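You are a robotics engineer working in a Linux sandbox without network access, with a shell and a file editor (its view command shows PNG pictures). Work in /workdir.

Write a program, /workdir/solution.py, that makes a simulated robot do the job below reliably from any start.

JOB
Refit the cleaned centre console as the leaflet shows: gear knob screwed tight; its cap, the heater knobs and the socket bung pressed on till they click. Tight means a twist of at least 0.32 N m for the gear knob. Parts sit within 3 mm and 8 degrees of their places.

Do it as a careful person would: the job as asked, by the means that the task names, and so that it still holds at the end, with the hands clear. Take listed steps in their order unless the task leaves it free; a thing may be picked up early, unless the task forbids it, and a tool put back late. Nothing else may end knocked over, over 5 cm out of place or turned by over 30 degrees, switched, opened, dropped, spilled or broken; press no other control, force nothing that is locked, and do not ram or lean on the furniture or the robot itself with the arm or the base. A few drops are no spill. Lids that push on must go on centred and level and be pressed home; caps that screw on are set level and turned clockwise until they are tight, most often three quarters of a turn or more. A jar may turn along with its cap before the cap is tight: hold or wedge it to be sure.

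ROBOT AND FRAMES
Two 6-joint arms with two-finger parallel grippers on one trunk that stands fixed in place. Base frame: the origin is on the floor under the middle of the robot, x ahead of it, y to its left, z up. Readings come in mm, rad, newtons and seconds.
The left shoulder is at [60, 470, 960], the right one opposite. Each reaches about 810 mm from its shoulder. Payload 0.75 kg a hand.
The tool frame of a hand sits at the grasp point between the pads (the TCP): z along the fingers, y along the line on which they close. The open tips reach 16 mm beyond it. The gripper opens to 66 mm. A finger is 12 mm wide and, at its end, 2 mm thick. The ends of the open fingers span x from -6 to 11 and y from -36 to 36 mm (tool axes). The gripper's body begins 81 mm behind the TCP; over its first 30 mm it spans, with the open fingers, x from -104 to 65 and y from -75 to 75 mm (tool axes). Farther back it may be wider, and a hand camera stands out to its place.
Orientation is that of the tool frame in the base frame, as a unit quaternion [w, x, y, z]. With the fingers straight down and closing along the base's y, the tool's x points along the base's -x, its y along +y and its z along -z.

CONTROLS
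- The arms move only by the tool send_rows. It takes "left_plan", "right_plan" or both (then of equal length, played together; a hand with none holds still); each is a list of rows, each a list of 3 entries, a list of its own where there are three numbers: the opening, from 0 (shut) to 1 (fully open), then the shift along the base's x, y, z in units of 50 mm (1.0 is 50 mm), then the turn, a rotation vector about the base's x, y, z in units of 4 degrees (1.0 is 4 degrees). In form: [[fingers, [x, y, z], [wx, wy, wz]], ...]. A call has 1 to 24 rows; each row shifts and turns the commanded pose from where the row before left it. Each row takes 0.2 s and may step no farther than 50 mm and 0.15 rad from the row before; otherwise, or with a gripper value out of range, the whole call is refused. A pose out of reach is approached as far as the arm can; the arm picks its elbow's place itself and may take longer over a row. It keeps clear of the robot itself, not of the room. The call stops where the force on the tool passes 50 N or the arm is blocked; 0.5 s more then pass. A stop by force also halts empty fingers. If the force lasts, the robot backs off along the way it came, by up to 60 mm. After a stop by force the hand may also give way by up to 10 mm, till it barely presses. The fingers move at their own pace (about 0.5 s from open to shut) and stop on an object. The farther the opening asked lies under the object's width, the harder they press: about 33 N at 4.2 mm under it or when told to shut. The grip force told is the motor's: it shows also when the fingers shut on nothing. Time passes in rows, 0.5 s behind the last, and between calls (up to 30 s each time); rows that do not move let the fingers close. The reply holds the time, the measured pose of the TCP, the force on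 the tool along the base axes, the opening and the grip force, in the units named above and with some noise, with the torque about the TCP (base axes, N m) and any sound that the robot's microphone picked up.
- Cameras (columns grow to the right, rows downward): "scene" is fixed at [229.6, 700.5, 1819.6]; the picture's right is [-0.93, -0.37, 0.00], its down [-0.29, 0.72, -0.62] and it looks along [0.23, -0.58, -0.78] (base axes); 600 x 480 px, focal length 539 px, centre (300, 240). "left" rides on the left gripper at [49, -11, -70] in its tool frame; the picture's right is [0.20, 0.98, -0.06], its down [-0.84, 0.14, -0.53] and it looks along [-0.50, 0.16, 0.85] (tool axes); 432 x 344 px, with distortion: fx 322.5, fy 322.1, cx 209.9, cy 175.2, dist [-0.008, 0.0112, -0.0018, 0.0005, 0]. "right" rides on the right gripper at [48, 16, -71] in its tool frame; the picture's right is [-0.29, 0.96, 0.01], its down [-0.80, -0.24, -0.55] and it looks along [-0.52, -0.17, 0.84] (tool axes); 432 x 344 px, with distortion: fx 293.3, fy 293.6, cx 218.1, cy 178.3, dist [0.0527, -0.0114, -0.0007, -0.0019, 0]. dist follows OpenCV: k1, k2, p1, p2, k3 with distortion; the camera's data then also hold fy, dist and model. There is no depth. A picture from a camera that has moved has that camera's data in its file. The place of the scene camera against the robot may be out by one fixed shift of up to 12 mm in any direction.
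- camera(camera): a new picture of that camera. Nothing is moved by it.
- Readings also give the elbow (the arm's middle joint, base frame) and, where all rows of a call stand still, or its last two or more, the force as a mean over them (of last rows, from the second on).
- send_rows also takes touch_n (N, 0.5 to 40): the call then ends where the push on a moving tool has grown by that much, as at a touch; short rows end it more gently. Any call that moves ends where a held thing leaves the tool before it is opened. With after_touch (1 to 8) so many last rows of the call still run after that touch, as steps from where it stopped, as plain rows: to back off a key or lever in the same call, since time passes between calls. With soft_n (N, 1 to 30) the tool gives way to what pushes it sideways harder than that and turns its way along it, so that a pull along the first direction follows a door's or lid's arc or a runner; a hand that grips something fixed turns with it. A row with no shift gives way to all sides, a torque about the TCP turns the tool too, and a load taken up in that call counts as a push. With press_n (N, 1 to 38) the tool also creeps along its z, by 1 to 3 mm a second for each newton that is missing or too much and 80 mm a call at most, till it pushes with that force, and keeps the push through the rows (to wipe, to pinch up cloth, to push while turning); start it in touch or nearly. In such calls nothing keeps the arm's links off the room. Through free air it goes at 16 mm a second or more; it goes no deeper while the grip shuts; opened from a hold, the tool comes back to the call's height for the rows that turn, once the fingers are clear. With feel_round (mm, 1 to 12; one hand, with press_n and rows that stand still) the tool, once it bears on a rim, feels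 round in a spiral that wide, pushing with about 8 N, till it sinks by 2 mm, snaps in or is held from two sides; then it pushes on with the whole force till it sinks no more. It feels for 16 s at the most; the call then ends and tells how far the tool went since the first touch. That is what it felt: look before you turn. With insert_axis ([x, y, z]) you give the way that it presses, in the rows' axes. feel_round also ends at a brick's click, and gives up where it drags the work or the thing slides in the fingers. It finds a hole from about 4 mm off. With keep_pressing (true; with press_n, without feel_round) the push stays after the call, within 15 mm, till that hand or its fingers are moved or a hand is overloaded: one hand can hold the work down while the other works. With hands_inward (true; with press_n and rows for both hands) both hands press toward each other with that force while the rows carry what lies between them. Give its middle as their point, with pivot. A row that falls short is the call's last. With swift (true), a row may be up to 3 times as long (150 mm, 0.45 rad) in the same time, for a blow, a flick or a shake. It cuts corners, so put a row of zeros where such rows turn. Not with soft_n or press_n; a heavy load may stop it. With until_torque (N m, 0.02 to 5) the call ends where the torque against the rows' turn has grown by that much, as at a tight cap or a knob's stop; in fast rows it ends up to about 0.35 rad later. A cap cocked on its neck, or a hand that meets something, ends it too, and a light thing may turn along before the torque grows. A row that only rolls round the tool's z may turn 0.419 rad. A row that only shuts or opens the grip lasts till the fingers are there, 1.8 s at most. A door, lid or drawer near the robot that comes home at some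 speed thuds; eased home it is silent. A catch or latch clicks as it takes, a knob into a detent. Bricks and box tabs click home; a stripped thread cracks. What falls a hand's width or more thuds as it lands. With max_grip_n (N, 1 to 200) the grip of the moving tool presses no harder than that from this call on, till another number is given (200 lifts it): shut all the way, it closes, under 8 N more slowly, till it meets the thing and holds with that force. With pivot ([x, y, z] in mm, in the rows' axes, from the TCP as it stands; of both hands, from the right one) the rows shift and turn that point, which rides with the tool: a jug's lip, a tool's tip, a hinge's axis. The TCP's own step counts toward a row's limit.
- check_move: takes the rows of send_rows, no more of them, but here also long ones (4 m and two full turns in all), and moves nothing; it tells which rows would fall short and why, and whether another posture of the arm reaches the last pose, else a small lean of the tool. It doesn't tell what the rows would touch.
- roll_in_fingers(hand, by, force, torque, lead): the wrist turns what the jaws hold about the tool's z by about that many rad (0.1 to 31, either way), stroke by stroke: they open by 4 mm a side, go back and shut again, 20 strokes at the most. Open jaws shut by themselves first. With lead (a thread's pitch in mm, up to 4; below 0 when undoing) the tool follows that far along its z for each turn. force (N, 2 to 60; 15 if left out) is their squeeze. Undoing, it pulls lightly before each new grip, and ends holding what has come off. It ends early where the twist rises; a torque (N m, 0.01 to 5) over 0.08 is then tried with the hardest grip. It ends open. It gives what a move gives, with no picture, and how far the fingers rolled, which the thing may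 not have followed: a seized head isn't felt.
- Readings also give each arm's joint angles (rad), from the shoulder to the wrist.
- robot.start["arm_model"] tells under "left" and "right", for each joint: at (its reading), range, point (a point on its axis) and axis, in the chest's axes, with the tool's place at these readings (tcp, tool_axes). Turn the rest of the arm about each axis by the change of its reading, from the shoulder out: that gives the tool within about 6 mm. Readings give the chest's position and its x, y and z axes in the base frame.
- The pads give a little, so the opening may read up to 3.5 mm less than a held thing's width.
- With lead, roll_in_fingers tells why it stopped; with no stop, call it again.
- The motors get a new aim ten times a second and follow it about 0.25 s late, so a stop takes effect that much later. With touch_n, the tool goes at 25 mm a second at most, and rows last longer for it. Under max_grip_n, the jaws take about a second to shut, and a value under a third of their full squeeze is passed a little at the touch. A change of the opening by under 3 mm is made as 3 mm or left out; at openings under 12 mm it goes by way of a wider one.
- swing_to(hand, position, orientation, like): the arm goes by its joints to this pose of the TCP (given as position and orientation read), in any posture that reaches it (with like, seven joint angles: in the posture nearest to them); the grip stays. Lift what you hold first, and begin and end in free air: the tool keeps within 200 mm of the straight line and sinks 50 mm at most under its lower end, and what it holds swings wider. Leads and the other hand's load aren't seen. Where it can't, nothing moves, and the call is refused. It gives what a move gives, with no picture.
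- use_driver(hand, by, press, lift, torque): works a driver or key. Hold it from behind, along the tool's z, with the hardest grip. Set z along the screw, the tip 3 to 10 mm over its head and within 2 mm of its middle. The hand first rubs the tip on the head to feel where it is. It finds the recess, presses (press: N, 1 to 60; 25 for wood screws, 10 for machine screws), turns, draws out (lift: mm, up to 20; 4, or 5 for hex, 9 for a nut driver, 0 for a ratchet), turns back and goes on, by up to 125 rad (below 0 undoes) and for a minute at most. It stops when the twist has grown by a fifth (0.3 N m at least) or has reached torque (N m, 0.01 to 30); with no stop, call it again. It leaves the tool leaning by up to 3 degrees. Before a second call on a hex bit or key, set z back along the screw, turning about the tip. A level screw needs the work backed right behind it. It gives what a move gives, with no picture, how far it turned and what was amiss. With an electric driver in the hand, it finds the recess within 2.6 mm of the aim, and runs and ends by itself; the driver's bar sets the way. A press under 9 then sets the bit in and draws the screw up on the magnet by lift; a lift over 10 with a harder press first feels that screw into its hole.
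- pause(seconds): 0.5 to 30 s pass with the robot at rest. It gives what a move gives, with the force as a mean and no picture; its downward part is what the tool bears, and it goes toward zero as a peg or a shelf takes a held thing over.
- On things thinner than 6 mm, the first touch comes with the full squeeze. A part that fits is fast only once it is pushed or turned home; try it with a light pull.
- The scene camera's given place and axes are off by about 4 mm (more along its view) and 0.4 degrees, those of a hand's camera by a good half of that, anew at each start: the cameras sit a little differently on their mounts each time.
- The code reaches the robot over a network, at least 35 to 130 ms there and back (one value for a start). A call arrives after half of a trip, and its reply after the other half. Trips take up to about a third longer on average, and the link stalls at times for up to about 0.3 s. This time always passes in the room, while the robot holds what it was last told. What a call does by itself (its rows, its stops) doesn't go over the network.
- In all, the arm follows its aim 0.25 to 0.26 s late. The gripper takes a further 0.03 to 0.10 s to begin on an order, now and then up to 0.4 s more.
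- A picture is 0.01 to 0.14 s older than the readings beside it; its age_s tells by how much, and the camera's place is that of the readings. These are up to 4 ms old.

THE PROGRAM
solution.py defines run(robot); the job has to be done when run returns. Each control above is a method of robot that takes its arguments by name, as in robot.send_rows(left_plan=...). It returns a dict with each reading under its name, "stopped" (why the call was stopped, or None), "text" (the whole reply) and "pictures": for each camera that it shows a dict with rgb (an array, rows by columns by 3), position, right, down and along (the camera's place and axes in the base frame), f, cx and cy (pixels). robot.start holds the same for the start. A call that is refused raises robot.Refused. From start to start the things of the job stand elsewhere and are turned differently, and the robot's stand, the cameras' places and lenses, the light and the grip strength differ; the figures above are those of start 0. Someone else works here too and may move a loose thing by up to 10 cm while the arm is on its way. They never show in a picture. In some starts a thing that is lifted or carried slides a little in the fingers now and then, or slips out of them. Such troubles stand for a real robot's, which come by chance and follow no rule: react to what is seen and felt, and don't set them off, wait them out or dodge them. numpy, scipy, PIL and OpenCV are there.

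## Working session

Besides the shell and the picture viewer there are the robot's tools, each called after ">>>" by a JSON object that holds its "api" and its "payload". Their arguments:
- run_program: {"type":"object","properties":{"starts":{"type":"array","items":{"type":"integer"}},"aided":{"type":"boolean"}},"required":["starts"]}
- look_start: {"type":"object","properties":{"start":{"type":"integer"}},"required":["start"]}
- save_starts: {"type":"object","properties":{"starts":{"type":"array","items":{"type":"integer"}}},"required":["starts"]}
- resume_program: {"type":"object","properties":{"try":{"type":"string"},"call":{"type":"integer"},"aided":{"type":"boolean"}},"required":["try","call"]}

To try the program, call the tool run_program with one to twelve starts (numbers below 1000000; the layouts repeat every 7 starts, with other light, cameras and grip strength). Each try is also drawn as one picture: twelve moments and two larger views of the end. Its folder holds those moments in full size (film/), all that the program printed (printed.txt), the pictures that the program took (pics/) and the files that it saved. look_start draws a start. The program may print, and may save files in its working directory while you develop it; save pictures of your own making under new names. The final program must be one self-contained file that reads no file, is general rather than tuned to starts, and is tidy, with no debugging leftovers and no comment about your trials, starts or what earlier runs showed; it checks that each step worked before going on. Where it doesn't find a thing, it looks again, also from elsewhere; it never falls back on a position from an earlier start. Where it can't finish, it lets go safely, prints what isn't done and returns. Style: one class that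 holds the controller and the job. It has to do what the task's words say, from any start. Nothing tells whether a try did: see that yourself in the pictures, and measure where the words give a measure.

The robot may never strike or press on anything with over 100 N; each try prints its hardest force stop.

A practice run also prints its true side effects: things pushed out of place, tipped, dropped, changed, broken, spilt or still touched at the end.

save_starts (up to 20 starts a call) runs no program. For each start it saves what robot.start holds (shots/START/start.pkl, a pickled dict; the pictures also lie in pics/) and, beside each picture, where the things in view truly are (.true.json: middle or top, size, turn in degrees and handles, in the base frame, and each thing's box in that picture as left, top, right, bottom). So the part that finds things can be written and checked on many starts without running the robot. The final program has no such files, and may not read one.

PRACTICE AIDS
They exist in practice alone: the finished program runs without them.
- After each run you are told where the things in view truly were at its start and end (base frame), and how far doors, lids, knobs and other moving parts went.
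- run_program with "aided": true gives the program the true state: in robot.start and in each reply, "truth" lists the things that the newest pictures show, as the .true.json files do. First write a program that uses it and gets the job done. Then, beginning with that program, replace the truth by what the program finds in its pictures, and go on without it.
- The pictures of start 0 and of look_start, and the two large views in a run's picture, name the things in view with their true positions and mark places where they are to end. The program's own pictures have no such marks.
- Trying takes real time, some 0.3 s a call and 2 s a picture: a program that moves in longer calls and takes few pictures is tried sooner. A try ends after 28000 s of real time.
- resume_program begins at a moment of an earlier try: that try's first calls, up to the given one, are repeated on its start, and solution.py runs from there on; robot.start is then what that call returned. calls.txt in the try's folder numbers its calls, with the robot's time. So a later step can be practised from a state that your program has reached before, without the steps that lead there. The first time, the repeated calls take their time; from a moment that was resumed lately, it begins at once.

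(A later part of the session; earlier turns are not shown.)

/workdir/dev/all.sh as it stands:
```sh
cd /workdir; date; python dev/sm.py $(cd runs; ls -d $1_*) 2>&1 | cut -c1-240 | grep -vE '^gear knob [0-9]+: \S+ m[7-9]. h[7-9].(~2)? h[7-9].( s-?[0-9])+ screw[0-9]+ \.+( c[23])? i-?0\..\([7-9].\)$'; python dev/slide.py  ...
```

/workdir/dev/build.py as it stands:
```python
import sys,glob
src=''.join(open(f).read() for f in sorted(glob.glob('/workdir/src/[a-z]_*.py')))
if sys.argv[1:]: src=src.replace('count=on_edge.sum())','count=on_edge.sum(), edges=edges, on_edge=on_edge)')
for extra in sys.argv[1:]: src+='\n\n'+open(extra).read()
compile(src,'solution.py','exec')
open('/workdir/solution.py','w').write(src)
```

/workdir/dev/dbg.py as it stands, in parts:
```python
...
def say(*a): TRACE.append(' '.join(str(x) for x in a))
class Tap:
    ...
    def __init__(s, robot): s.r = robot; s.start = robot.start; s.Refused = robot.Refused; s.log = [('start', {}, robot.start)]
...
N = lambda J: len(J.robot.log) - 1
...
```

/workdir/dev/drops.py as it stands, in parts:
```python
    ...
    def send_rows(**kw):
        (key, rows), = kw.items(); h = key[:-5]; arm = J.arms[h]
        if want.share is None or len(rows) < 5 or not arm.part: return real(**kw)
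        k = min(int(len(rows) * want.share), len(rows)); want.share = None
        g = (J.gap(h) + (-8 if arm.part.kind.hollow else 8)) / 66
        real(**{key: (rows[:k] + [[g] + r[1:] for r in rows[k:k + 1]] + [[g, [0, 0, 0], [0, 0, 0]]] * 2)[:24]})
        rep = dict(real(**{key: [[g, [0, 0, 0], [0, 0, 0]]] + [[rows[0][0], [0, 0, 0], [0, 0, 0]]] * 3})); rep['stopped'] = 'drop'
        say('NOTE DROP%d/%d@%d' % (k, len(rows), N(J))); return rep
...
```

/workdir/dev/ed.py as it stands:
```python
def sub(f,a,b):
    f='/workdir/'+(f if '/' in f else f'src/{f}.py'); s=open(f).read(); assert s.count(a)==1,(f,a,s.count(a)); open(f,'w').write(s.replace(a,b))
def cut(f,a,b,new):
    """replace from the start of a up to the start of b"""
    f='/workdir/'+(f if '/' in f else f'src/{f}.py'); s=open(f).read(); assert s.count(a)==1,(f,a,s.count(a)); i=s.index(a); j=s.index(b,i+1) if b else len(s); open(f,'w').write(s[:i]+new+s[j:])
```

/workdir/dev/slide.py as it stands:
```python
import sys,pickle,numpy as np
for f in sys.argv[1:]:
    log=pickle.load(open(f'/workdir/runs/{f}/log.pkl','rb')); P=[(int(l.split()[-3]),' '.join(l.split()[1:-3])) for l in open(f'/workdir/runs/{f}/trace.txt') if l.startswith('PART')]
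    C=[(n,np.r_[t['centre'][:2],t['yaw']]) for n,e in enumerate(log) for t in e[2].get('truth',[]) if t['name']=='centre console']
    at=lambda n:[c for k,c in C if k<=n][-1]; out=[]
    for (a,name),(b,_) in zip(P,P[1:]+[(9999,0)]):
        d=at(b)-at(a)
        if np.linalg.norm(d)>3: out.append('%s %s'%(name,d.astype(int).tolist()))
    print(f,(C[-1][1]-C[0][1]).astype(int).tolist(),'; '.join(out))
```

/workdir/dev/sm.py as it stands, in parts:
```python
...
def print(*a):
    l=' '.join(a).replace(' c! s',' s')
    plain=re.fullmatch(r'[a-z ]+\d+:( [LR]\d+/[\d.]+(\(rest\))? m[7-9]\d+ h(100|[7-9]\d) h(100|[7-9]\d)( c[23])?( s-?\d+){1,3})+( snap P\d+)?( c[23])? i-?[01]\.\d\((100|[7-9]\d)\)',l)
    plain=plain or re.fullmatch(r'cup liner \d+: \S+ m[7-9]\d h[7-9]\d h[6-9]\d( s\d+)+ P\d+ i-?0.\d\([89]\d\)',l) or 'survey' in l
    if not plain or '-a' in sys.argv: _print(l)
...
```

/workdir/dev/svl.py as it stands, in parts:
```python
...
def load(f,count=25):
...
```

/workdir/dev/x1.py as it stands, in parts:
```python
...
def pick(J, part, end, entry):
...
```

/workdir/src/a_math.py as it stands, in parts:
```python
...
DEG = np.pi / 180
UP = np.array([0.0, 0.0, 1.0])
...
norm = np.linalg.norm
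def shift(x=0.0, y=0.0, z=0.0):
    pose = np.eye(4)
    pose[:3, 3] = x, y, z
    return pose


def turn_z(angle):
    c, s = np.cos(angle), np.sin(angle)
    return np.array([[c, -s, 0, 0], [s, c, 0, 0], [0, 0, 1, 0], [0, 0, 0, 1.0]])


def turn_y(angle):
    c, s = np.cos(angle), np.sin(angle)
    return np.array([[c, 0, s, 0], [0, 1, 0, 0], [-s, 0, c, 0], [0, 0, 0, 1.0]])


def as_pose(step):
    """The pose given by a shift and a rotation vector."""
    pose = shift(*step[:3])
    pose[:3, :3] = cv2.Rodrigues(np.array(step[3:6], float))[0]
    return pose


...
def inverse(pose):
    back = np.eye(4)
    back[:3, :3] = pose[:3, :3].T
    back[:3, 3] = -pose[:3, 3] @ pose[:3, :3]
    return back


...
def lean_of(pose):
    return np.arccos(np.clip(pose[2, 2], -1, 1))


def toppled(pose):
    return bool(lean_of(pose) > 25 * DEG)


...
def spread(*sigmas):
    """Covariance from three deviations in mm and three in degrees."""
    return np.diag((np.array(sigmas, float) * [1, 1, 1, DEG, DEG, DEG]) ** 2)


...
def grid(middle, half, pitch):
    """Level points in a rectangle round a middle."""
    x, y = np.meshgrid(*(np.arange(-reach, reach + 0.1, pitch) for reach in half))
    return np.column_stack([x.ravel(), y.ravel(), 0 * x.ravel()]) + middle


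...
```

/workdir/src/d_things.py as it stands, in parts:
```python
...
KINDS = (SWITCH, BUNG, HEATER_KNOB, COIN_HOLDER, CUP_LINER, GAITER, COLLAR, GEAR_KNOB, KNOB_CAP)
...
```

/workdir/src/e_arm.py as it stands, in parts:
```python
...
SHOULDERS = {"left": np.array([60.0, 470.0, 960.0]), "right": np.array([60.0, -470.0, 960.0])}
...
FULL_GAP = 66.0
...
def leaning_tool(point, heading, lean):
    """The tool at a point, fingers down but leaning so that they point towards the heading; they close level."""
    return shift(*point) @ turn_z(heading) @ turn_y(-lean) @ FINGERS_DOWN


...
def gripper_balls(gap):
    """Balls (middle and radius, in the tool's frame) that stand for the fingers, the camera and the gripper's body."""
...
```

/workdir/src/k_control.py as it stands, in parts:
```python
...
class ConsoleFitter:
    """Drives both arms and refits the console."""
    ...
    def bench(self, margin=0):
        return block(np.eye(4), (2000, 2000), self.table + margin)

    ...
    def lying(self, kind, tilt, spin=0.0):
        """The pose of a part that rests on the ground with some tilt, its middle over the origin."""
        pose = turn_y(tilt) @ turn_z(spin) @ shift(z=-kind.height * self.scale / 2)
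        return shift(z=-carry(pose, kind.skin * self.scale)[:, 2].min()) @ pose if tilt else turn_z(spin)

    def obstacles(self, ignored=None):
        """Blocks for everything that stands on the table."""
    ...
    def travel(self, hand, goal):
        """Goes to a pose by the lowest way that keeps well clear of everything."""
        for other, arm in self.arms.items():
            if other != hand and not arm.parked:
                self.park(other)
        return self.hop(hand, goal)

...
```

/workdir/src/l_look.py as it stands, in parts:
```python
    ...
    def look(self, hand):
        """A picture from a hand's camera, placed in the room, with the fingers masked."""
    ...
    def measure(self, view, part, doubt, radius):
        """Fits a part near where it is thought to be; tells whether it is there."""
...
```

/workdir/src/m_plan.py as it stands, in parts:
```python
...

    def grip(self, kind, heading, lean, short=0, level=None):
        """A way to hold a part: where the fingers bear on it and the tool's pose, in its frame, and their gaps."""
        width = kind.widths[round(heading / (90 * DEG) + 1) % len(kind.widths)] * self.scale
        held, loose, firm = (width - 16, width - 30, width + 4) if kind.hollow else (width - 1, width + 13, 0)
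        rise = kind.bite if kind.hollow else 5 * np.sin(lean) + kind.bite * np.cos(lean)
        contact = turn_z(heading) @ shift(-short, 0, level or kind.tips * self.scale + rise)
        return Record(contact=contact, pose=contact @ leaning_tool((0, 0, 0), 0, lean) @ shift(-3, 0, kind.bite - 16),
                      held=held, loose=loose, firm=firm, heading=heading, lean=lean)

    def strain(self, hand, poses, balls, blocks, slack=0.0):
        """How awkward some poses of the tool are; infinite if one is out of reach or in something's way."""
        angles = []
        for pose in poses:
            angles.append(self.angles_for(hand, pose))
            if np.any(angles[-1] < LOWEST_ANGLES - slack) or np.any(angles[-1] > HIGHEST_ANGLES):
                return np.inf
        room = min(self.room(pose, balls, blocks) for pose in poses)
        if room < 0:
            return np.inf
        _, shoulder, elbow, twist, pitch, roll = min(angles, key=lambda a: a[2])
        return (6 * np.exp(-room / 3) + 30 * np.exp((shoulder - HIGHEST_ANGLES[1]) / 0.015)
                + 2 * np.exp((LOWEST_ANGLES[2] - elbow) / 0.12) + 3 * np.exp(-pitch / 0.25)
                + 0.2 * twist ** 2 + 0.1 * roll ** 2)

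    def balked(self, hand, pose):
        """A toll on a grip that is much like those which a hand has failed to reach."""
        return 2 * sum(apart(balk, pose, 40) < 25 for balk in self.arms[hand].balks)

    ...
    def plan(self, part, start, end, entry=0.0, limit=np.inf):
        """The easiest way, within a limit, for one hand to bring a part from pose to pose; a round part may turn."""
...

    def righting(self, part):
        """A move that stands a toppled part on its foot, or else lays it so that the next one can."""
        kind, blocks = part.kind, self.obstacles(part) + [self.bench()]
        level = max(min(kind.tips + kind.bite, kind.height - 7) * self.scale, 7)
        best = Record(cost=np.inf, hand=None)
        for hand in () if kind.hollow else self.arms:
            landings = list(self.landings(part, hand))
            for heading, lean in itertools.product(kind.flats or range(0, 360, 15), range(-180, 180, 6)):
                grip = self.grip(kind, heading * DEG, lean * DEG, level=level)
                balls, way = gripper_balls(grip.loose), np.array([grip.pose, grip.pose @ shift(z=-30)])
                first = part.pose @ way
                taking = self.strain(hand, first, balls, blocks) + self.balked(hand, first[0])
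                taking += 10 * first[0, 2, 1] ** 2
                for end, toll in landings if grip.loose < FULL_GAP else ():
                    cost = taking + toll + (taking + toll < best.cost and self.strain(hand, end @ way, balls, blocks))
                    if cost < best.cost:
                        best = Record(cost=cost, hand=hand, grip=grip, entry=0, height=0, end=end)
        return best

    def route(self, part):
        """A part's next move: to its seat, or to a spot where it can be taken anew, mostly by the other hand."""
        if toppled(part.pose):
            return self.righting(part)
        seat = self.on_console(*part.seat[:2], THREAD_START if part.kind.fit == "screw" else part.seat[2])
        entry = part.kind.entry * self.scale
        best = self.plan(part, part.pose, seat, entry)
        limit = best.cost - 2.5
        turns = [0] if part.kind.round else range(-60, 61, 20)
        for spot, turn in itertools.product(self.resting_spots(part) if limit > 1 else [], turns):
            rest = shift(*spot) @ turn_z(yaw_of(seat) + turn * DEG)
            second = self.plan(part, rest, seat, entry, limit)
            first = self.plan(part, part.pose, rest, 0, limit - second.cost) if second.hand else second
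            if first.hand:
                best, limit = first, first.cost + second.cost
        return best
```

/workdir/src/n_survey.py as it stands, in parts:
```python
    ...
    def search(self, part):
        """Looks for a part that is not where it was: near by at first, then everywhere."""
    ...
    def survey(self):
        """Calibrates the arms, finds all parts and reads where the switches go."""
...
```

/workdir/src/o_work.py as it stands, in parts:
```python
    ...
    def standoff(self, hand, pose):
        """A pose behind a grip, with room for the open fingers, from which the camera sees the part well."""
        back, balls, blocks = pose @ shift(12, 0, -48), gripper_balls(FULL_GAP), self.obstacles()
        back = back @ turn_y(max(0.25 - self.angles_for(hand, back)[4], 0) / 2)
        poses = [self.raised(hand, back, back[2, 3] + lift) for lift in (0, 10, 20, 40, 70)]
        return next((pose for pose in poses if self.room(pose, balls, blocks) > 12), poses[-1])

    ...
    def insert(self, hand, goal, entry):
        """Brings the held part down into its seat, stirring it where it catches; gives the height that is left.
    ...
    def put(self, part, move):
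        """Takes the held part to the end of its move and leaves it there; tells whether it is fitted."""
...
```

```bash
cd /workdir; ls; ls src dev tmp | head -100; ls -la runs/054_start2004 | head; ls -la runs/054_start2004/*.pkl runs/053_start2004; nproc; free -g; bash dev/all.sh 054; grep -n -E "gear knob" runs/054_start2004/trace.txt | head
```

```text
a.png
dev
o0096h.jpg
o0174h.jpg
o0340h.jpg
o0356h.jpg
o0363h.jpg
o0366h.jpg
o0370h.jpg
o0372h.jpg
o0373h.jpg
o0380h.jpg
o0411h.jpg
o0427h.jpg
o0555h.jpg
o0639h.jpg
o0649h.jpg
o0652h.jpg
o0711h.jpg
o0733h.jpg
o0859h.jpg
o0882h.jpg
o1121h.jpg
pics
runs
shots
solution.py
src
start0
tmp
dev:
all.sh
base.py
build.py
dbg.py
drops.py
ed.py
geo.py
lib.py
mont.py
rep.py
sig.py
slide.py
sm.py
svl.py
topple.py
x1.py
x2.py
x3.py
x4.py
x5.py
x6.py
x7.py
x8.py
x9.py

src:
a_math.py
b_shapes.py
c_vision.py
d_things.py
e_arm.py
k_control.py
l_look.py
m_plan.py
n_survey.py
o_work.py

tmp:
a.jpg
a.png
a.py
a1.py
a10.py
a120.py
a2.py
a3.py
a4.py
a5.py
a6.py
a61.py
a62.py
a62b.py
a7.py
a8.py
a9.py
a90.py
a92.py
a93.py
a94.py
a95.py
a96.py
a97.py
a98.py
b.jpg
b.py
bias.py
cal.pkl
cal.py
cal2.pkl
cal2.py
cal3.py
cap.py
cap1.py
cap2.py
cases.py
coin.py
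coin_eval.py
coin_opt.py
col.py
cons.pkl
cons.py
cr.py
depth.py
det.py
dr.py
e.py
e1.py
e2.py
e3.py
e4.py
e5.py
err.py
err2.py
fc.py
final_v12.py
find.py
fing.py
fitp.py
grab.py
total 9888
drwxr-xr-x   2 agent agent    4096 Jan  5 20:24 .
drwxr-xr-x 269 agent agent   12288 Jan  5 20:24 ..
-rw-r--r--   1 agent agent   26093 Jan  1  1970 calls.txt
-rw-r--r--   1 agent agent 1388569 Jan  1  1970 film.png
-rw-r--r--   1 agent agent   91479 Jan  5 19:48 o0084m.jpg
-rw-r--r--   1 agent agent   85159 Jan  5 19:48 o0095h.jpg
-rw-r--r--   1 agent agent   86669 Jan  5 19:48 o0098h.jpg
-rw-r--r--   1 agent agent   90397 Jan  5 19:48 o0124i.jpg
-rw-r--r--   1 agent agent   91162 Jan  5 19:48 o0126m.jpg
runs/053_start2004:
total 1528
drwxr-xr-x   2 agent agent    4096 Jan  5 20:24 .
drwxr-xr-x 269 agent agent   12288 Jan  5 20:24 ..
-rw-r--r--   1 agent agent   20246 Jan  1  1970 calls.txt
-rw-r--r--   1 agent agent 1408078 Jan  1  1970 film.png
-rw-r--r--   1 agent agent      95 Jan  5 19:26 printed.txt
-rw-r--r--   1 agent agent  111091 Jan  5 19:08 solution.py
2
               total        used        free      shared  buff/cache   available
Mem:               3           0           1           0           1           3
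Swap:              0           0           0
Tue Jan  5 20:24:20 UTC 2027
== 054_start2004
green switch 189: L0/0.3(rest) m79 h94 h96 s-2 R32/3.1 m81 h92~3 h86~4/t5 s13 s1 i0.2(92)
socket bung 381: L32/3.8 m91 h90 h87~4 s11 s6 snap P29 i0.0(97)
cup liner 576: R4/1.4 m86 h84 h68 s0 i0.0(90)
gear knob 741: R36/2.9 m74 h27 h75 s2. screw776 .............................. i0.2(73)
knob cap 1140: R32/5.1 m88 h82 h72~2 s2 snap P19 i0.8(94)
2004: 4 0 92 ; 16:    cand 27 gear knob 21089 0.84 0.50
33:   gear knob False [ 739.4 -306.3  739.7] -88 [39 37 38]
236:PART gear knob 741 clock 933.4ls: cannot access 'runs/054_start2004/*.pkl': No such file or directory
Traceback (most recent call last):
  File "/workdir/dev/slide.py", line 3, in <module>
    log=pickle.load(open(f'/workdir/runs/{f}/log.pkl','rb')); P=[(int(l.split()[-3]),' '.join(l.split()[1:-3])) for l in open(f'/workdir/runs/{f}/trace.txt') if l.startswith('PART')]
                    ~~~~^^^^^^^^^^^^^^^^^^^^^^^^^^^^^^^^^^^
FileNotFoundError: [Errno 2] No such file or directory: '/workdir/runs/054_start2004/log.pkl'
```

```bash
cd /workdir && ls -la runs/*/states.pkl 2>/dev/null | awk '{print $5,$9}' | tail -30; ls runs/*/log.pkl 2>/dev/null | wc -l; cat dev/topple.py; cat dev/x9.py; cat src/l_look.py; sed -n '/^def leaning_tool/,/^def block_distances/p' src/e_arm.py; grep -n STRETCHES src/*.py
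```

```text
38353421 runs/018_start1/states.pkl
38353421 runs/019_start1/states.pkl
1144811 runs/021_start1/states.pkl
5 runs/022_start0/states.pkl
21771390 runs/023_start7/states.pkl
5 runs/024_start7/states.pkl
33535600 runs/033_start51/states.pkl
23389616 runs/033_start52/states.pkl
22359615 runs/033_start53/states.pkl
13519031 runs/033_start54/states.pkl
35502123 runs/033_start55/states.pkl
10978114 runs/033_start56/states.pkl
5 runs/037_start85/states.pkl
12819657 runs/039_start92/states.pkl
15807744 runs/040_start92/states.pkl
11848639 runs/041_start92/states.pkl
10852883 runs/042_start92/states.pkl
35810859 runs/044_start120/states.pkl
5 runs/045_start120/states.pkl
5 runs/046_start120/states.pkl
9
CAP = 1500
def main(J, robot):
    rng = np.random.default_rng(int(robot.start['left_position'][0] * 1000))
    J.survey()
    for n in (14, 14, int(rng.integers(6)), int(rng.choice([7, 15]))):
        part = J.parts[n]; say('PART', part.name, N(J), 'clock', 0)
        try:
            if part.lost or toppled(part.pose): continue
            move = J.plan(part, part.pose, part.pose)
            if not J.pick(part, move): continue
            h = move.hand; arm = J.arms[h]
            spots = J.bench_places(20); spots = spots[(block_distances(J.obstacles(), spots + UP) > 55) & (depth_inside(J.ground, spots) > 70) & (norm((spots - SHOULDERS[h])[:, :2], axis=1) < 700)]
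            for _ in range(500):
                a = rng.uniform(0, 7); pose = shift(*spots[rng.integers(len(spots))] + 22 * UP) @ turn_z(a) @ J.lying(part.kind, rng.uniform(55, 80) * DEG, rng.uniform(0, 7)) @ inverse(arm.hold)
                if J.strain(h, [pose], gripper_balls(66), J.obstacles() + [J.bench(10)]) < 4: break
            J.travel(h, pose); J.set_gap(h, 66); say('NOTE DROP%d' % N(J)); J.let_go(h); part.lost = part.upset = True
            for _ in range(6):
                if part.lost: J.search(part)
                if not toppled(part.pose):
                    move = J.plan(part, part.pose, part.pose); J.travel(move.hand, J.standoff(move.hand, part.pose @ move.grip.pose))
                    part.lost = not J.measure(J.look(move.hand), part, spread(8, 8, 1, .4, .4, 6), 40)
                    if not part.lost and not toppled(part.pose): say('NOTE UP'); break
                    continue
                move = J.route(part)
                if not move.hand: break
                J.pick(part, move) and J.put(part, move)
        except RuntimeError as e: say('NOTE FAILED', e)
        if part.lost: J.parts[n] = Record(**vars(part)); J.parts[n].lost = False; J.parts[n].pose = turn_y(2)

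ROWS=[{'left_plan': [[0.0, [0.0, 0.0, -0.07], [0.0, 0.0, 0.0]]]}, {'left_plan': [[0.0, [-0.004359502004429032, 0.0028494897533246897, -0.07007813308312279], [0.010216117004787867, 0.01562805922399637, -6.639872034370573e-05]]]}, {'left_plan': [[0.0, [-0.005394113028804668, 0.005396017829643114, -0.07010544153041792], [0.01934439846334405, 0.019337282976051504, -1.468178504201111e-05]]]}, {'left_plan': [[0.0, [0.021176248769450012, -0.007247058671726876, 0.15956957321151322], [-0.049183308179817614, -0.06256226803626432, 0.02413622360624038]]]}, {'left_plan': [[0.6215477645034279, [0.0, 0.0, 0.0], [0.0, 0.0, 0.0]], [0.6215477645034279, [0.0, 0.0, 0.0], [0.0, 0.0, 0.0]], [0.6215477645034279, [0.0, 0.0, 0.0], [0.0, 0.0, 0.0]]]}, {'left_plan': [[0.6215477645034279, [0.09412238129895173, -0.15832206352381917, 0.6232210296491371], [-0.5479209154984948, -0.3764863152492046, -0.10000620831218068]], [0.6215477645034279, [0.09070070999946665, 0.09212624974774272, 0.19480739627996627], [0.07082535077383488, -0.048860929291205744, 0.09523835443439246]], [0.6215477645034279, [-0.004793623073700246, 0.018559753212313977, 0.19475798291239926], [0.025049740318492466, 0.010625757269957563, -0.004956304958116778]], [0.6215477645034279, [-0.004838833743427813, 0.018591038763877066, 0.19476162902288935], [0.025024301181348376, 0.010636248565963898, -0.00488929688374884]]]}, {'left_plan': [[1.0, [-0.19653215162641458, 0.022356494110145207, -0.03987233919513074], [0.10901387671125173, 0.094360746247073, -0.007850978746908903]], [1.0, [-0.07120404566264028, 0.031154138585601742, 0.052545711898669654], [-0.002396472071805333, -0.015257749004826678, 0.020529725644243917]], [1.0, [-0.07117962282383701, 0.031153051427955773, 0.05257425608022004], [-0.00237944003077414, -0.015259068244331797, 0.02057709618816522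]]]}, {'left_plan': [[1.0, [0.008305663364020575, 0.005040344874824143, -0.001963439475252926], [0.006918359228975065, -0.00938776954523594, 0.0076154193956618575]], [1.0, [0.11461834130651369, 0.13732610438895848, 0.036447171591328244], [0.0655504446723212, 0.03810417997860447, 0.037681899919353404]], [1.0, [0.14262338796030463, 0.18863678414502444, 0.11058367138356744], [0.01172630698351986, -0.0027202510980033115, 0.08413129869481696]], [1.0, [0.22092770104314355, 0.31710498159447953, 0.1789335276035422], [0.019371842137762038, -0.0036638721026321175, 0.13810642451375785]], [1.0, [0.2750686305917634, 0.44734855166141047, 0.239415390170484], [0.026665602122835638, -0.0033899251370207327, 0.18896428003799054]], [1.0, [0.29767811527865545, 0.576000505620008, 0.28930374728583047], [0.033307322910504644, -0.0015920977252707298, 0.2355594426976363]], [1.0, [0.27086551705274475, 0.6802979678211304, 0.3262356179325434], [-0.020504630385087794, 0.050680698637274015, 0.29967498833026274]], [1.0, [0.23511917314876313, 0.7999368375543071, 0.3490838147956606], [0.040070073934922984, 0.0035331403398723197, 0.31056105560813513]], [1.0, [0.07602660528465777, 0.43917651414570913, 0.1784010506724121], [0.021149366735360994, 0.004545095014227447, 0.16923670697817295]], [1.0, [0.07602660528465777, 0.43917651414570913, 0.1784010506724121], [0.021149366735360994, 0.004545095014227447, 0.16923670697817295]], [1.0, [0.022240877049814003, 0.46133936471053316, 0.1749529508151329], [0.02124939669035673, 0.007646506252048562, 0.1793926326658919]], [1.0, [0.022240877049814003, 0.46133936471053316, 0.1749529508151329], [0.02124939669035673, 0.007646506252048562, 0.1793926326658919]], [1.0, [-0.03775101891729946, 0.4638876648415555, 0.16491113800399718], [0.020296702458896893, 0.010730728778564944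, 0.18552733868428703]], [1.0, [-0.03775101891729946, 0.4638876648415555, 0.16491113800399718], [0.020296702458896893, 0.010730728778564944, 0.18552733868428703]], [1.0, [-0.09700545064829441, 0.4465317117484642, 0.14946230616619915], [0.01838137976150256, 0.013442771190887003, 0.1875110525514141]], [1.0, [-0.09700545064829441, 0.4465317117484642, 0.14946230616619915], [0.01838137976150256, 0.013442771190887003, 0.1875110525514141]], [1.0, [-0.2976911643409085, 0.8229224999628593, 0.260301555920546], [0.03143633046325293, 0.030949619100978487, 0.37061460732299983]], [1.0, [-0.3759229709057422, 0.72591129926642, 0.21742415829091669], [0.0252255744489459, 0.03323714053441152, 0.3579457733339843]], [1.0, [-0.42230276289311974, 0.6130457577533628, 0.17376175908434788], [0.018814819304234554, 0.03358738749571198, 0.33731162877739446]], [1.0, [-0.43506837736578974, 0.495662002352542, 0.13240728937943685], [0.012841257656731456, 0.03209106700487258, 0.309182829368185]], [1.0, [-0.41649031629377875, 0.3834657111898309, 0.09576820450248306], [0.007795963511297479, 0.029031701000039746, 0.2741934352036835]], [1.0, [-0.37156640479712677, 0.28321738613899017, 0.06536254788338283], [0.003967117501798381, 0.024795553875417903, 0.2331265247547177]], [1.0, [-0.3065026611951168, 0.1982226960035905, 0.04173662786836758], [0.0014300880069400557, 0.019778682571591537, 0.18689689464237663]], [1.0, [-0.22741892198790425, 0.12852608419284026, 0.024498532279212667], [7.435292348246709e-05, 0.014315134923970343, 0.13653111688648528]]]}, {'left_plan': [[1.0, [-0.13954808498591886, 0.0715477640816198, 0.012445950804781204], [-0.00035017973707133696, 0.00863951552529242, 0.08314528622870948]], [1.0, [-0.04699927361697746, 0.0228880820244035, 0.0037601776467636227], [-0.00018401367240212225, 0.002885609914226998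, 0.027920868046727096]], [1.0, [-2.2737367544323206e-15, 0.0, 0.0], [-5.439268737202704e-16, 1.5837032945669417e-15, -3.465390981355569e-16]]]}]
def main(J, robot):
    for kw in ROWS:
        robot.send_rows(**kw); r = robot.camera(camera='left')
        print([(t['centre'], t['tilt'], t['yaw']) for t in r['truth'] if t['name'] == 'white switch'])
    # ------------------------------------------------------------ looking

    def look(self, hand):
        """A picture from a hand's camera, placed in the room, with the fingers masked."""
        view = make_view(self.robot.camera(camera=hand)["pictures"][hand])
        view.hand, view.gap = hand, self.gap(hand)
        view.angles = arm_angles(hand, view.stated @ inverse(self.arms[hand].mount))
        view.pose = self.tool(hand, view.angles) @ self.mount(hand)
        if self.arms[hand].part:
            self.arms[hand].part.pose = self.tool(hand) @ self.arms[hand].hold
        elif sum(s.hand == hand and s.angles is None for s in self.sightings) < 6:
            self.sight_fingers(view)
        for hull in finger_hulls(view.gap):
            blot(view, view.free, carry(inverse(self.mount(hand)), hull), 4)
        return view

    def hidden(self, view, parts):
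        """The view's mask less these parts."""
        free = view.free.copy()
        for part in parts:
            if not part.lost:
                blot(view, free, carry(inverse(view.pose), self.skin(part)), 4)
        return free

    def learn(self, view, sighting):
        """Takes a sighting into the estimate; while there are few, all are gone through anew."""
        self.sightings.append(sighting)
        if sum(s.hand == view.hand for s in self.sightings) > 12:
            self.estimate, self.doubt = updated(self.estimate, self.doubt, sighting, self.estimate)
        else:
            for _ in range(2):
                about, self.estimate, self.doubt = self.estimate, self.first_estimate, np.diag(FIRST_DOUBT ** 2)
                for earlier in self.sightings:
                    self.estimate, self.doubt = updated(self.estimate, self.doubt, earlier, about)
        view.pose = self.tool(view.hand, view.angles) @ self.mount(view.hand)
        for part in self.parts:
            if part.fitted:
                part.pose = self.on_console(*part.seat)

    def sight_fingers(self, view):
        """Measures where the camera sits from the outline of the fingers."""
        outline, expected = rigid(finger_outline(view.gap)), inverse(self.mount(view.hand))
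        poses = [shift(*depth * unit(expected[:3, 3])) @ expected for depth in range(-12, 13, 4)]
        fits = [best_fit(view, outline, [pose], spread(3, 3, 3, 0.3, 0.3, 0.3), 36) for pose in poses]
        fit = max(fits, key=lambda fit: fit.support)
        if fit.support > 0.6:
            noise = np.linalg.inv(fit.info + np.linalg.inv(spread(9, 9, 9, 1, 1, 1)))
            noise += spread(0.15, 0.15, 0.3, 0.1, 0.1, 0.1)
            self.learn(view, Record(hand=view.hand, angles=None, mount=self.arms[view.hand].mount, pose=fit.pose,
                                    noise=noise, slide=0))

    def console_edges(self, view):
        """The edges of the console and of the parts fitted so far that should show in a view."""
        expected = inverse(view.pose) @ self.on_console()
        eye = inverse(expected)[:3, 3]
        edges = scaled(console_outline, self.scale)(eye)
        pixels = project(view, carry(expected, edges[:, :3]))
        rows = [edges[usable(view, pixels, self.hidden(view, self.parts)) | ~usable(view, pixels)]]
        for part in self.parts:
            if part.fitted:
                foot = np.array(part.seat) * self.scale
                shown = part_outline(part.kind, self.scale, True)(eye - foot)
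                rows.append(shown * ([1] * 7 + [0.3]) + np.pad(foot, (0, 5)))
        return np.vstack(rows)

    def sight_console(self, view):
        """Measures the console in a hand's picture, which calibrates that arm; tells whether it was seen."""
        expected = inverse(view.pose) @ self.on_console()
        sighting = Record(hand=view.hand, angles=view.angles, mount=self.arms[view.hand].mount, pose=expected,
                          scale=self.scale, slide=self.slide + 0.05)
        from_tool = adjoint(inverse(self.mount(view.hand) @ expected))
        flex = from_tool @ spread(0.3, 0.3, 0.3, 0.12, 0.12, 0.12) @ from_tool.T
        jacobian = linearised(sighting, self.estimate)[1]
        doubt = jacobian @ (self.doubt + SLIDING * self.slide ** 2) @ jacobian.T + flex
        outline = rigid(self.console_edges(view))
        free = self.hidden(view, [part for part in self.parts if not part.fitted])
        loose = 9 * doubt + spread(3, 3, 3, 1, 1, 1)
        slides = [expected @ shift(x, y) for x, y in itertools.product((0, -3, 3), repeat=2)]
        fits = [fit_edges(view, outline, pose, loose, expected=expected, free=free) for pose in slides]
        fit = max(fits, key=lambda fit: fit.count)
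        pushed = spread(9, 9, 0, 0, 0, 3)
        for share in (1.5, 0.6, 0.2):
            if fit.support < 0.7:
                poses = [expected] + scatter(expected if share > 1 else fit.pose, share * (doubt + pushed), 100)
                fit = max(fit, best_fit(view, outline, poses, loose + pushed, 70, 8, free), key=lambda fit: fit.count)
        if fit.support < 0.55 or fit.count * fit.support < 30:
            return False
        sighting.pose, sighting.noise = fit.pose, np.linalg.inv(fit.info + np.linalg.inv(100 * loose)) + flex
        miss = as_step(inverse(expected) @ fit.pose)
        if miss @ np.linalg.solve(doubt + sighting.noise, miss) > 25:
            sighting.slide += 5.0
        self.slide = 0.0
        self.learn(view, sighting)
        top = project(view, carry(fit.pose, RIM_EDGES[:, :3] * [0.98, 0.93, 0] * self.scale))
        self.arms[view.hand].greys += sample(view.soft, top[usable(view, top, free)][::4]).tolist()
        return True

    def glance(self, hand, point, distance, turn):
        """A look from elsewhere, after which the hand comes back."""
        start = self.tool(hand)
        view = self.look_at(hand, point, distance, turn=turn)
        self.travel(hand, self.raised(hand, start, start[2, 3] + 13))
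        self.glide(hand, start)
        return view

    def watch_console(self, view):
        """Measures the console in a picture or, failing that, from farther off."""
        if self.sight_console(view):
            return
        for x, distance, turn in ((0, 220, 0), (0, 280, 0), (100, 280, 25), (-100, 280, -25)):
            if self.sight_console(self.glance(view.hand, self.on_console(x)[:3, 3], distance, turn)):
                view.pose = self.tool(view.hand, view.angles) @ self.mount(view.hand)
                return
            self.slide += 10
        raise RuntimeError("the console could no longer be seen")

    def grey(self, hand):
        """The console's colour as a hand's camera shows it."""
        return np.median(self.arms[hand].greys, axis=0)

    def colour(self, view, kind, pose):
        """The colour of a part's top (pose: in the camera's frame), with the console's grey as one."""
        pixels = project(view, carry(pose, kind.face * self.scale))
        shown = usable(view, pixels)
        rgb = np.median(sample(view.rgb, pixels[shown | ~shown.any()]), axis=0)
        colour, overexposed = rgb / self.grey(view.hand), rgb > 248
        return np.where(overexposed, colour.max(), colour)

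    def looks_like(self, part, colour):
        """Whether a colour suits a part."""
        if part.kind is not SWITCH:
            return {DARK: colour.mean() < 0.95, LIGHT: colour.mean() > 0.8}.get(part.kind.shade, True)
        if part.colour is None:
            return colour.max() > 0.7
        known = np.array([other.colour for other in self.parts if other.kind is SWITCH and other.colour is not None])
        nearest = abs(tint(colour) - tint(known)).min()
        return colour.max() > 0.55 * part.colour.max() and abs(tint(colour) - tint(part.colour)) < nearest + 0.2

    def overlap(self, thing, other):
        first, second = (carry(one.pose, one.kind.height * self.scale / 2 * UP) for one in (thing, other))
        return norm((first - second)[:2]) < 0.8 * self.scale * (thing.kind.half.min() + other.kind.half.min())

    def may_be(self, part, thing):
        """Whether a thing that was seen suits a part and is not another one whose place is known."""
        others = [other for other in self.parts if other is not part and not other.lost
                  and (not other.fitted or other.kind is part.kind or other.kind.hollow and part.kind.round)]
        return (thing.kind is part.kind and (toppled(thing.pose) or self.looks_like(part, thing.colour))
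                and not any(self.overlap(thing, other) for other in others))

    def measure(self, view, part, doubt, radius):
        """Fits a part near where it is thought to be; tells whether it is there."""
        kind, things = part.kind, []
        for turn in kind.lookalikes + [self.lying(kind, ON_HEAD)] * part.upset:
            poses = [inverse(view.pose) @ part.pose @ turn]
            fit = best_fit(view, part_outline(kind, self.scale), poses, doubt_of(kind, doubt), radius, 3)
            pose = view.pose @ fit.pose
            score = fit.support - ODD * toppled(pose)
            thing = Record(kind=kind, pose=pose, colour=self.colour(view, kind, fit.pose), score=score)
            unmoved = fit.support > SURE and apart(pose, part.pose, 20) < 8
            if fit.support > 0.5 and fit.seen > 0.35 and (unmoved or self.may_be(part, thing)):
                things.append(thing)
        best = max(things, key=lambda thing: thing.score, default=part).pose
        part.pose = nearer_twin(best, part.pose + 0.3 * self.on_console())
        return bool(things)

    def holds(self, hand):
        return abs(self.gap(hand) - self.arms[hand].grip.held) < 8

    def check_hold(self, hand):
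        """Measures how the part sits in the fingers; gives the picture, or nothing if the part is gone."""
        arm, view = self.arms[hand], self.look(hand)
        kind, expected = arm.part.kind, inverse(self.mount(hand)) @ arm.hold
        pads = inverse(arm.hold) @ inverse(arm.grip.pose) @ arm.grip.contact
        outline, turn = part_outline(kind, self.scale), adjoint(pads)
        fit = fit_edges(view, outline, expected, doubt_of(kind, turn @ spread(0.5, 0.4, 0.6, 0.5, 0.8, 0.6) @ turn.T))
        for pivot, twist, drop in SLIDES:
            pivoted = expected @ pads @ turn_y(pivot * DEG) @ turn_z(twist * DEG) @ inverse(pads)
            pose = shift(*-drop * view.pose[2, :3]) @ pivoted
            slid = best_fit(view, outline, [pose], doubt_of(kind, turn @ spread(3, 0.6, 5, 1, 8, 2) @ turn.T), 30)
            fit = slid if slid.support > fit.support + 0.1 and slid.count > fit.count else fit
            if fit.support > 0.65:
                break
        if fit.support < 0.35 or not self.holds(hand):
            return None
        arm.hold = self.mount(hand) @ fit.pose
        arm.part.pose = self.tool(hand) @ arm.hold
        return view
def leaning_tool(point, heading, lean):
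    """The tool at a point, fingers down but leaning so that they point towards the heading; they close level."""
    return shift(*point) @ turn_z(heading) @ turn_y(-lean) @ FINGERS_DOWN


def bearing(hand, point):
    return np.arctan2(point[1] - SHOULDERS[hand][1], point[0] - SHOULDERS[hand][0])


def rows_between(first, second, opening):
    """Rows of allowed length that take the commanded pose from the first to the second."""
    travel = second[:3, 3] - first[:3, 3]
    turn = first[:3, :3] @ as_step(inverse(first) @ second)[3:]
    count = int(max(norm(travel) / 48, norm(turn) / 0.145)) + 1
    return [[float(opening), (travel / (50 * count)).tolist(), (turn / (4 * DEG * count)).tolist()]] * count


def gripper_balls(gap):
    """Balls (middle and radius, in the tool's frame) that stand for the fingers, the camera and the gripper's body."""
    back = np.array([0, 4, 9, 15, 22, 30, 40, 52, 66, 82.0])
    fingers = [np.column_stack([x, side * (gap / 2 + y), 16 - back, 0 * back]) for side in (-1, 1)
               for x in (-1.8 - 0.36 * back, np.minimum(8.1 + 0.21 * back, 26)) for y in (0.1 * back, 2 + 0.44 * back)]
    camera = [(x, y, -73, 10) for x in (40, 55) for y in (-24, -8, 8, 24)]
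    body = [(x, y, z, 12) for x in np.linspace(-93, 54, 10) for y in np.linspace(-64, 64, 9) for z in (-92, -112, -132)
            if z == -92 or x in (-93, 54) or abs(y) == 64]
    return np.vstack(fingers + [camera, body])


def block(pose, half, top, corner=0.0):
    """An upright obstacle: a rounded rectangle up to a height."""
    return np.array([*pose[:2, 3], yaw_of(pose), half[0] - corner, half[1] - corner, corner, top])


def block_distances(blocks, points):
src/e_arm.py:15:STRETCHES = [(lean * DEG, short) for lean in np.r_[0:44:4, 44:57:2] for short in range(0, 15 if lean > 50 else 1, 2)]
src/m_plan.py:45:        for (lean, short), hand in itertools.product(STRETCHES, self.arms):
```

```bash
cd /workdir && rm -f o*.jpg a.png && cat > tmp/e6.py <<'E'
import sys; sys.path.insert(0,'/workdir/dev')
from ed import *
sub('m_plan','''    def grip(self, kind, heading, lean, short=0, level=None):
        """A way to hold a part: where the fingers bear on it and the tool's pose, in its frame, and their gaps."""
        width = kind.widths[round(heading / (90 * DEG) + 1) % len(kind.widths)] * self.scale
''','''    def grip(self, kind, heading, lean, short=0, level=None, roll=0):
        """A way to hold a part: where the fingers bear on it and the tool's pose, in its frame, and their gaps.

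        The fingers close across the part or, rolled by a right angle, on its top and foot.
        """
        width = (kind.height if roll else kind.widths[round(heading / (90 * DEG) + 1) % len(kind.widths)]) * self.scale
''')
sub('m_plan','''level or kind.tips * self.scale + rise)
''','''level or kind.tips * self.scale + rise) @ turn_x(roll)
''')
sub('a_math','''def turn_y(angle):''','''def turn_x(angle):
    return as_pose([0, 0, 0, angle, 0, 0])


def turn_y(angle):''')
cut('m_plan','    def righting(self, part):','    def route(self, part):','''    def fallen_grips(self, kind):
        """The grips on a toppled part, in two sets: across it, and from end to end."""
        level = max(min(kind.tips + kind.bite, kind.height - 7) * self.scale, 7)
        leans = np.arange(-180, 180, 6) * DEG
        yield [self.grip(kind, heading * DEG, lean, level=level)
               for heading in kind.flats or range(0, 360, 15) for lean in leans]
        yield [self.grip(kind, 0, lean, level=kind.height * self.scale / 2, roll=roll * DEG)
               for roll in (-90, 90) for lean in leans]

    def righting(self, part):
        """A move that stands a toppled part on its foot, or else lays it so that the next one can."""
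        blocks, best = self.obstacles(part) + [self.bench()], Record(cost=np.inf, hand=None)
        landings = {hand: list(self.landings(part, hand)) for hand in self.arms}
        for grips in () if part.kind.hollow else self.fallen_grips(part.kind):
            for hand, grip in itertools.product(self.arms, grips):
                balls, way = gripper_balls(grip.loose), np.array([grip.pose, grip.pose @ shift(z=-30)])
                first = part.pose @ way
                taking = self.strain(hand, first, balls, blocks) + self.balked(hand, first[0])
                taking += 10 * first[0, 2, 1] ** 2
                for end, toll in landings[hand] if grip.loose < FULL_GAP else ():
                    cost = taking + toll + (taking + toll < best.cost and self.strain(hand, end @ way, balls, blocks))
                    if cost < best.cost:
                        best = Record(cost=cost, hand=hand, grip=grip, entry=0, height=0, end=end)
            if best.hand:
                break
        return best

''')
E
python tmp/e6.py; sed -n 20,60p src/a_math.py; python dev/build.py dev/dbg.py
cat > tmp/top.py <<'E'
import sys; sys.path.insert(0,'/workdir/dev')
from rep import *
st=pickle.load(open('/workdir/runs/044_start120/states.pkl','rb')); J=object.__new__(ConsoleFitter); vars(J).update(pickle.loads(st[min(st)])); del st
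for p in J.parts: p.kind=[k for k in KINDS if k.name==p.kind.name][0]; p.lost=True
J.fixtures=J.fixtures[:1]; J.estimate[:30]=0; J.estimate[30:]=584,-61,741+45*1.057,-88*DEG,1.057
J.ground=grid((520,-60,741),(220,480),10)
knob=J.parts[14]; knob.lost=False; print(knob.name)
for r in (560,620,680,720):
    out=[]
    for a in range(0,181,20):
        b=10*DEG; knob.pose=shift(60+r*np.cos(b),-470+r*np.sin(b),741)@turn_z(b+a*DEG)@J.lying(knob.kind,knob.kind.side); t=time.time()
        m=J.righting(knob); out.append('%3d:%s'%(a,'   --   ' if not m.hand else '%s%s%5.1f '%('E' if abs(m.grip.contact[2,1])>.5 else 'a','U' if lean_of(m.end)<.1 else 'l',m.cost)))
    print(r,' '.join(out),'%.0fs'%(time.time()-t),flush=True)
E
timeout 560 python tmp/top.py
```

```text
UP = np.array([0.0, 0.0, 1.0])
FINGERS_DOWN = np.diag([-1.0, 1.0, -1.0, 1.0])
norm = np.linalg.norm


def shift(x=0.0, y=0.0, z=0.0):
    pose = np.eye(4)
    pose[:3, 3] = x, y, z
    return pose


def turn_z(angle):
    c, s = np.cos(angle), np.sin(angle)
    return np.array([[c, -s, 0, 0], [s, c, 0, 0], [0, 0, 1, 0], [0, 0, 0, 1.0]])


def turn_x(angle):
    return as_pose([0, 0, 0, angle, 0, 0])


def turn_y(angle):
    c, s = np.cos(angle), np.sin(angle)
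    return np.array([[c, 0, s, 0], [0, 1, 0, 0], [-s, 0, c, 0], [0, 0, 0, 1.0]])


def as_pose(step):
    """The pose given by a shift and a rotation vector."""
    pose = shift(*step[:3])
    pose[:3, :3] = cv2.Rodrigues(np.array(step[3:6], float))[0]
    return pose


def as_step(pose):
    """The shift and the rotation vector of a pose."""
    m = pose[:3, :3]
    axis = np.array([m[2, 1] - m[1, 2], m[0, 2] - m[2, 0], m[1, 0] - m[0, 1]]) / 2
    sine, cosine = norm(axis), (np.trace(m) - 1) / 2
    if cosine < -0.9:
        return np.concatenate([pose[:3, 3], Rotation.from_matrix(m).as_rotvec()])
    return np.concatenate([pose[:3, 3], axis * (np.arctan2(sine, cosine) / sine if sine > 1e-9 else 1.0)])

gear knobTraceback (most recent call last):
  File "/workdir/tmp/top.py", line 12, in <module>
    m=J.righting(knob); out.append('%3d:%s'%(a,'   --   ' if not m.hand else '%s%s%5.1f '%('E' if abs(m.grip.contact[2,1])>.5 else 'a','U' if lean_of(m.end)<.1 else 'l',m.cost)))
  File "/workdir/solution.py", line 1412, in righting
    taking = self.strain(hand, first, balls, blocks) + self.balked(hand, first[0])
                                                       ~~~~~~~~~~~^^^^^^^^^^^^^^^^
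  File "/workdir/solution.py", line 1338, in balked
    return 2 * sum(apart(balk, pose, 40) < 25 for balk in self.arms[hand].balks)
                                                          ^^^^^^^^^^^^^^^^^^^^^
AttributeError: 'types.SimpleNamespace' object has no attribute 'balks'
```

```bash
cd /workdir && sed -i 's/^knob=J.parts/for arm in J.arms.values(): arm.balks=[]\nknob=J.parts/' tmp/top.py && timeout 560 python tmp/top.py
```

```text
gear knob
560   0:aU  4.1   20:aU  3.8   40:aU  3.2   60:aU  2.3   80:aU  1.5  100:aU  0.9  120:aU  0.8  140:aU  0.9  160:aU  1.0  180:aU  1.0  1s
620   0:al 18.9   20:al 18.9   40:al 19.1   60:al 19.5   80:aU  5.3  100:aU  4.5  120:aU  1.1  140:aU  0.7  160:aU  0.8  180:aU  0.8  1s
680   0:al 19.6   20:al 19.6   40:al 20.7   60:al 26.9   80:   --    100:   --    120:   --    140:aU  3.9  160:aU  0.7  180:aU  0.8  1s
720   0:al 21.1   20:al 25.5   40:al 53.2   60:   --     80:   --    100:   --    120:   --    140:   --    160:aU  3.9  180:aU  1.3  1s
```

```bash
cd /workdir && cat > tmp/e7.py <<'E'
import sys; sys.path.insert(0,'/workdir/dev')
from ed import *
sub('m_plan','''        return Record(contact=contact, pose=contact @ leaning_tool((0, 0, 0), 0, lean) @ shift(-3, 0, kind.bite - 16),''',
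'''        return Record(contact=contact, pose=contact @ leaning_tool((0, 0, 0), 0, lean) @ shift(-3, 0, (BITE[0] or kind.bite) - 16),''')
E
cp src/m_plan.py tmp/m_plan_a.py; python tmp/e7.py; python dev/build.py dev/dbg.py; cp tmp/m_plan_a.py src/m_plan.py
cat > tmp/top2.py <<'E'
exec(open('/workdir/tmp/top.py').read().split('for r in')[0])
fg=ConsoleFitter.fallen_grips
for bite,n in ((5,0),(5,1),(3,1)):
  S.BITE=[bite]; ConsoleFitter.fallen_grips=lambda J,k: [list(fg(J,k))[n]]; print('bite',bite,'set',n)
  for r in (650,680,700,720,740):
    out=[]
    for a in range(0,181,20):
        b=10*DEG; knob.pose=shift(60+r*np.cos(b),-470+r*np.sin(b),741)@turn_z(b+a*DEG)@J.lying(knob.kind,knob.kind.side); t=time.time()
        m=J.righting(knob); out.append('%3d:%s'%(a,'   --   ' if not m.hand else '%s%s%5.1f '%('E' if abs(m.grip.contact[2,1])>.5 else 'a','U' if lean_of(m.end)<.1 else 'l',m.cost)))
    print(r,' '.join(out),'%.0fs'%(time.time()-t),flush=True)
E
timeout 560 python tmp/top2.py
```

```text
gear knob
bite 5 set 0
650   0:al 18.6   20:al 18.7   40:al 19.0   60:aU  7.5   80:aU  5.7  100:aU  5.7  120:aU  1.5  140:aU  0.5  160:aU  0.4  180:aU  0.3  1s
680   0:al 19.1   20:al 19.1   40:al 19.7   60:al 20.5   80:aU 10.4  100:aU  6.0  120:aU  5.8  140:aU  1.5  160:aU  0.5  180:aU  0.4  1s
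700   0:al 19.4   20:al 19.4   40:al 20.3   60:al 24.1   80:al 24.8  100:   --    120:aU  6.2  140:aU  1.9  160:aU  0.7  180:aU  0.5  1s
720   0:al 19.9   20:al 20.4   40:al 22.8   60:al 25.9   80:   --    100:   --    120:   --    140:aU  6.5  160:aU  1.8  180:aU  0.8  1s
740   0:al 24.8   20:al 24.6   40:al 29.1   60:   --     80:   --    100:   --    120:   --    140:   --    160:aU  4.4  180:aU  1.8  1s
bite 5 set 1
650   0:El 20.6   20:El 20.5   40:El 20.4   60:El 20.4   80:El 20.5  100:El 20.7  120:El 20.9  140:   --    160:   --    180:   --    0s
680   0:   --     20:   --     40:El 20.9   60:El 20.8   80:El 20.8  100:El 20.9  120:El 21.5  140:   --    160:   --    180:   --    0s
700   0:   --     20:   --     40:El 21.5   60:El 21.1   80:El 21.0  100:El 21.2  120:   --    140:   --    160:   --    180:   --    0s
720   0:   --     20:   --     40:   --     60:El 21.4   80:El 21.3  100:El 21.7  120:   --    140:   --    160:   --    180:   --    0s
740   0:   --     20:   --     40:   --     60:El 34.2   80:El 25.5  100:   --    120:   --    140:   --    160:   --    180:   --    0s
bite 3 set 1
650   0:El 20.2   20:El 20.0   40:El 19.9   60:El 19.9   80:El 20.0  100:El 20.1  120:El 20.4  140:   --    160:   --    180:   --    0s
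680   0:   --     20:   --     40:El 20.3   60:El 20.2   80:El 20.2  100:El 20.3  120:El 20.9  140:   --    160:   --    180:   --    0s
700   0:   --     20:   --     40:El 20.9   60:El 20.4   80:El 20.4  100:El 20.6  120:   --    140:   --    160:   --    180:   --    0s
720   0:   --     20:   --     40:   --     60:El 20.8   80:El 20.7  100:El 21.2  120:   --    140:   --    160:   --    180:   --    0s
740   0:   --     20:   --     40:   --     60:El 27.4   80:El 22.9  100:   --    120:   --    140:   --    160:   --    180:   --    0s
```

```bash
cd /workdir && cat > tmp/e8.py <<'E'
import sys; sys.path.insert(0,'/workdir/dev')
from ed import *
cut('m_plan','    def grip(self','    def strain(','''    def grip(self, kind, heading, lean, short=0, level=None, roll=0, bite=None):
        """A way to hold a part: where the fingers bear on it and the tool's pose, in its frame, and their gaps.

        The fingers close across the part or, rolled by a right angle, on its top and its foot.
        """
        width = (kind.height if roll else kind.widths[round(heading / (90 * DEG) + 1) % len(kind.widths)]) * self.scale
        held, loose, firm = (width - 16, width - 30, width + 4) if kind.hollow else (width - 1, width + 13, 0)
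        rise = kind.bite if kind.hollow else 5 * np.sin(lean) + kind.bite * np.cos(lean)
        contact = turn_z(heading) @ as_pose([-short, 0, level or kind.tips * self.scale + rise, roll, 0, 0])
        pose = contact @ leaning_tool((0, 0, 0), 0, lean) @ shift(-3, 0, (bite or kind.bite) - 16)
        return Record(contact=contact, pose=pose, held=held, loose=loose, firm=firm, heading=heading, lean=lean)

''')
sub('a_math','''def turn_x(angle):
    return as_pose([0, 0, 0, angle, 0, 0])


''','')
cut('m_plan','    def fallen_grips(','    def righting(','''    def fallen_grips(self, kind):
        """Sets of grips on a toppled part, the surest first: across it, so with the very tips, and from end to end."""
        level = max(min(kind.tips + kind.bite, kind.height - 7) * self.scale, 7)
        leans, shallow = np.arange(-180, 180, 6) * DEG, min(kind.bite, 5)
        for bite in (kind.bite, shallow):
            yield [self.grip(kind, heading * DEG, lean, level=level, bite=bite)
                   for heading in kind.flats or range(0, 360, 15) for lean in leans]
        yield [self.grip(kind, 0, lean, level=kind.height * self.scale / 2, roll=roll * DEG, bite=shallow)
               for roll in (-90, 90) for lean in leans]

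''')
E
python tmp/e8.py
cat > dev/x10.py <<'E'
ONLY = ONLY_SET
def stand_up(J, part, only=None):
    fg = ConsoleFitter.fallen_grips
    for n in range(7):
        if part.lost: J.search(part)
        if not toppled(part.pose):
            move = J.plan(part, part.pose, part.pose); J.travel(move.hand, J.standoff(move.hand, part.pose @ move.grip.pose))
            part.lost = not J.measure(J.look(move.hand), part, spread(8, 8, 1, .4, .4, 6), 40)
            if not part.lost and not toppled(part.pose): say('NOTE UP'); break
            continue
        far = min(norm((part.pose[:3, 3] - s)[:2]) for s in SHOULDERS.values())
        if only and far > 600: ConsoleFitter.fallen_grips = lambda J, k: list(fg(J, k))[only:] + list(fg(J, k))
        move = J.route(part); ConsoleFitter.fallen_grips = fg
        if not move.hand: break
        say('NOTE far%d %s bite%.0f' % (far, 'END' if abs(move.grip.contact[2, 1]) > .5 else 'across', 16 - (inverse(move.grip.pose) @ move.grip.contact)[2, 3]))
        J.pick(part, move) and J.put(part, move)
def main(J, robot):
    a, b = robot.camera(camera='left'), robot.camera(camera='right')
    r = robot.send_rows(left_plan=[[1, [0, 0, 0], [0, 0, 0]]])
    robot.start = dict(r, pictures=a['pictures'] | b['pictures']); J.__init__(robot)
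    sb = ConsoleFitter.search_bench
    def once(J): J.parts[14].upset = True; sb(J)
    ConsoleFitter.search_bench = once; J.survey(); say('PART gear knob', N(J), 'clock', 0)
    stand_up(J, J.parts[14], ONLY)
E
sed 's/ONLY_SET/None/' dev/x10.py > tmp/x.py; python dev/build.py dev/dbg.py tmp/x.py; timeout 300 python tmp/top.py
```

```text
gear knob
560   0:aU  4.1   20:aU  3.8   40:aU  3.2   60:aU  2.3   80:aU  1.5  100:aU  0.9  120:aU  0.8  140:aU  0.9  160:aU  1.0  180:aU  1.0  1s
620   0:al 18.9   20:al 18.9   40:al 19.1   60:al 19.5   80:aU  5.3  100:aU  4.5  120:aU  1.1  140:aU  0.7  160:aU  0.8  180:aU  0.8  1s
680   0:al 19.6   20:al 19.6   40:al 20.7   60:al 26.9   80:aU 10.4  100:aU  6.0  120:aU  5.8  140:aU  3.9  160:aU  0.7  180:aU  0.8  1s
720   0:al 21.1   20:al 25.5   40:al 53.2   60:al 25.9   80:El 21.3  100:El 21.7  120:   --    140:aU  6.5  160:aU  3.9  180:aU  1.3  1s
```

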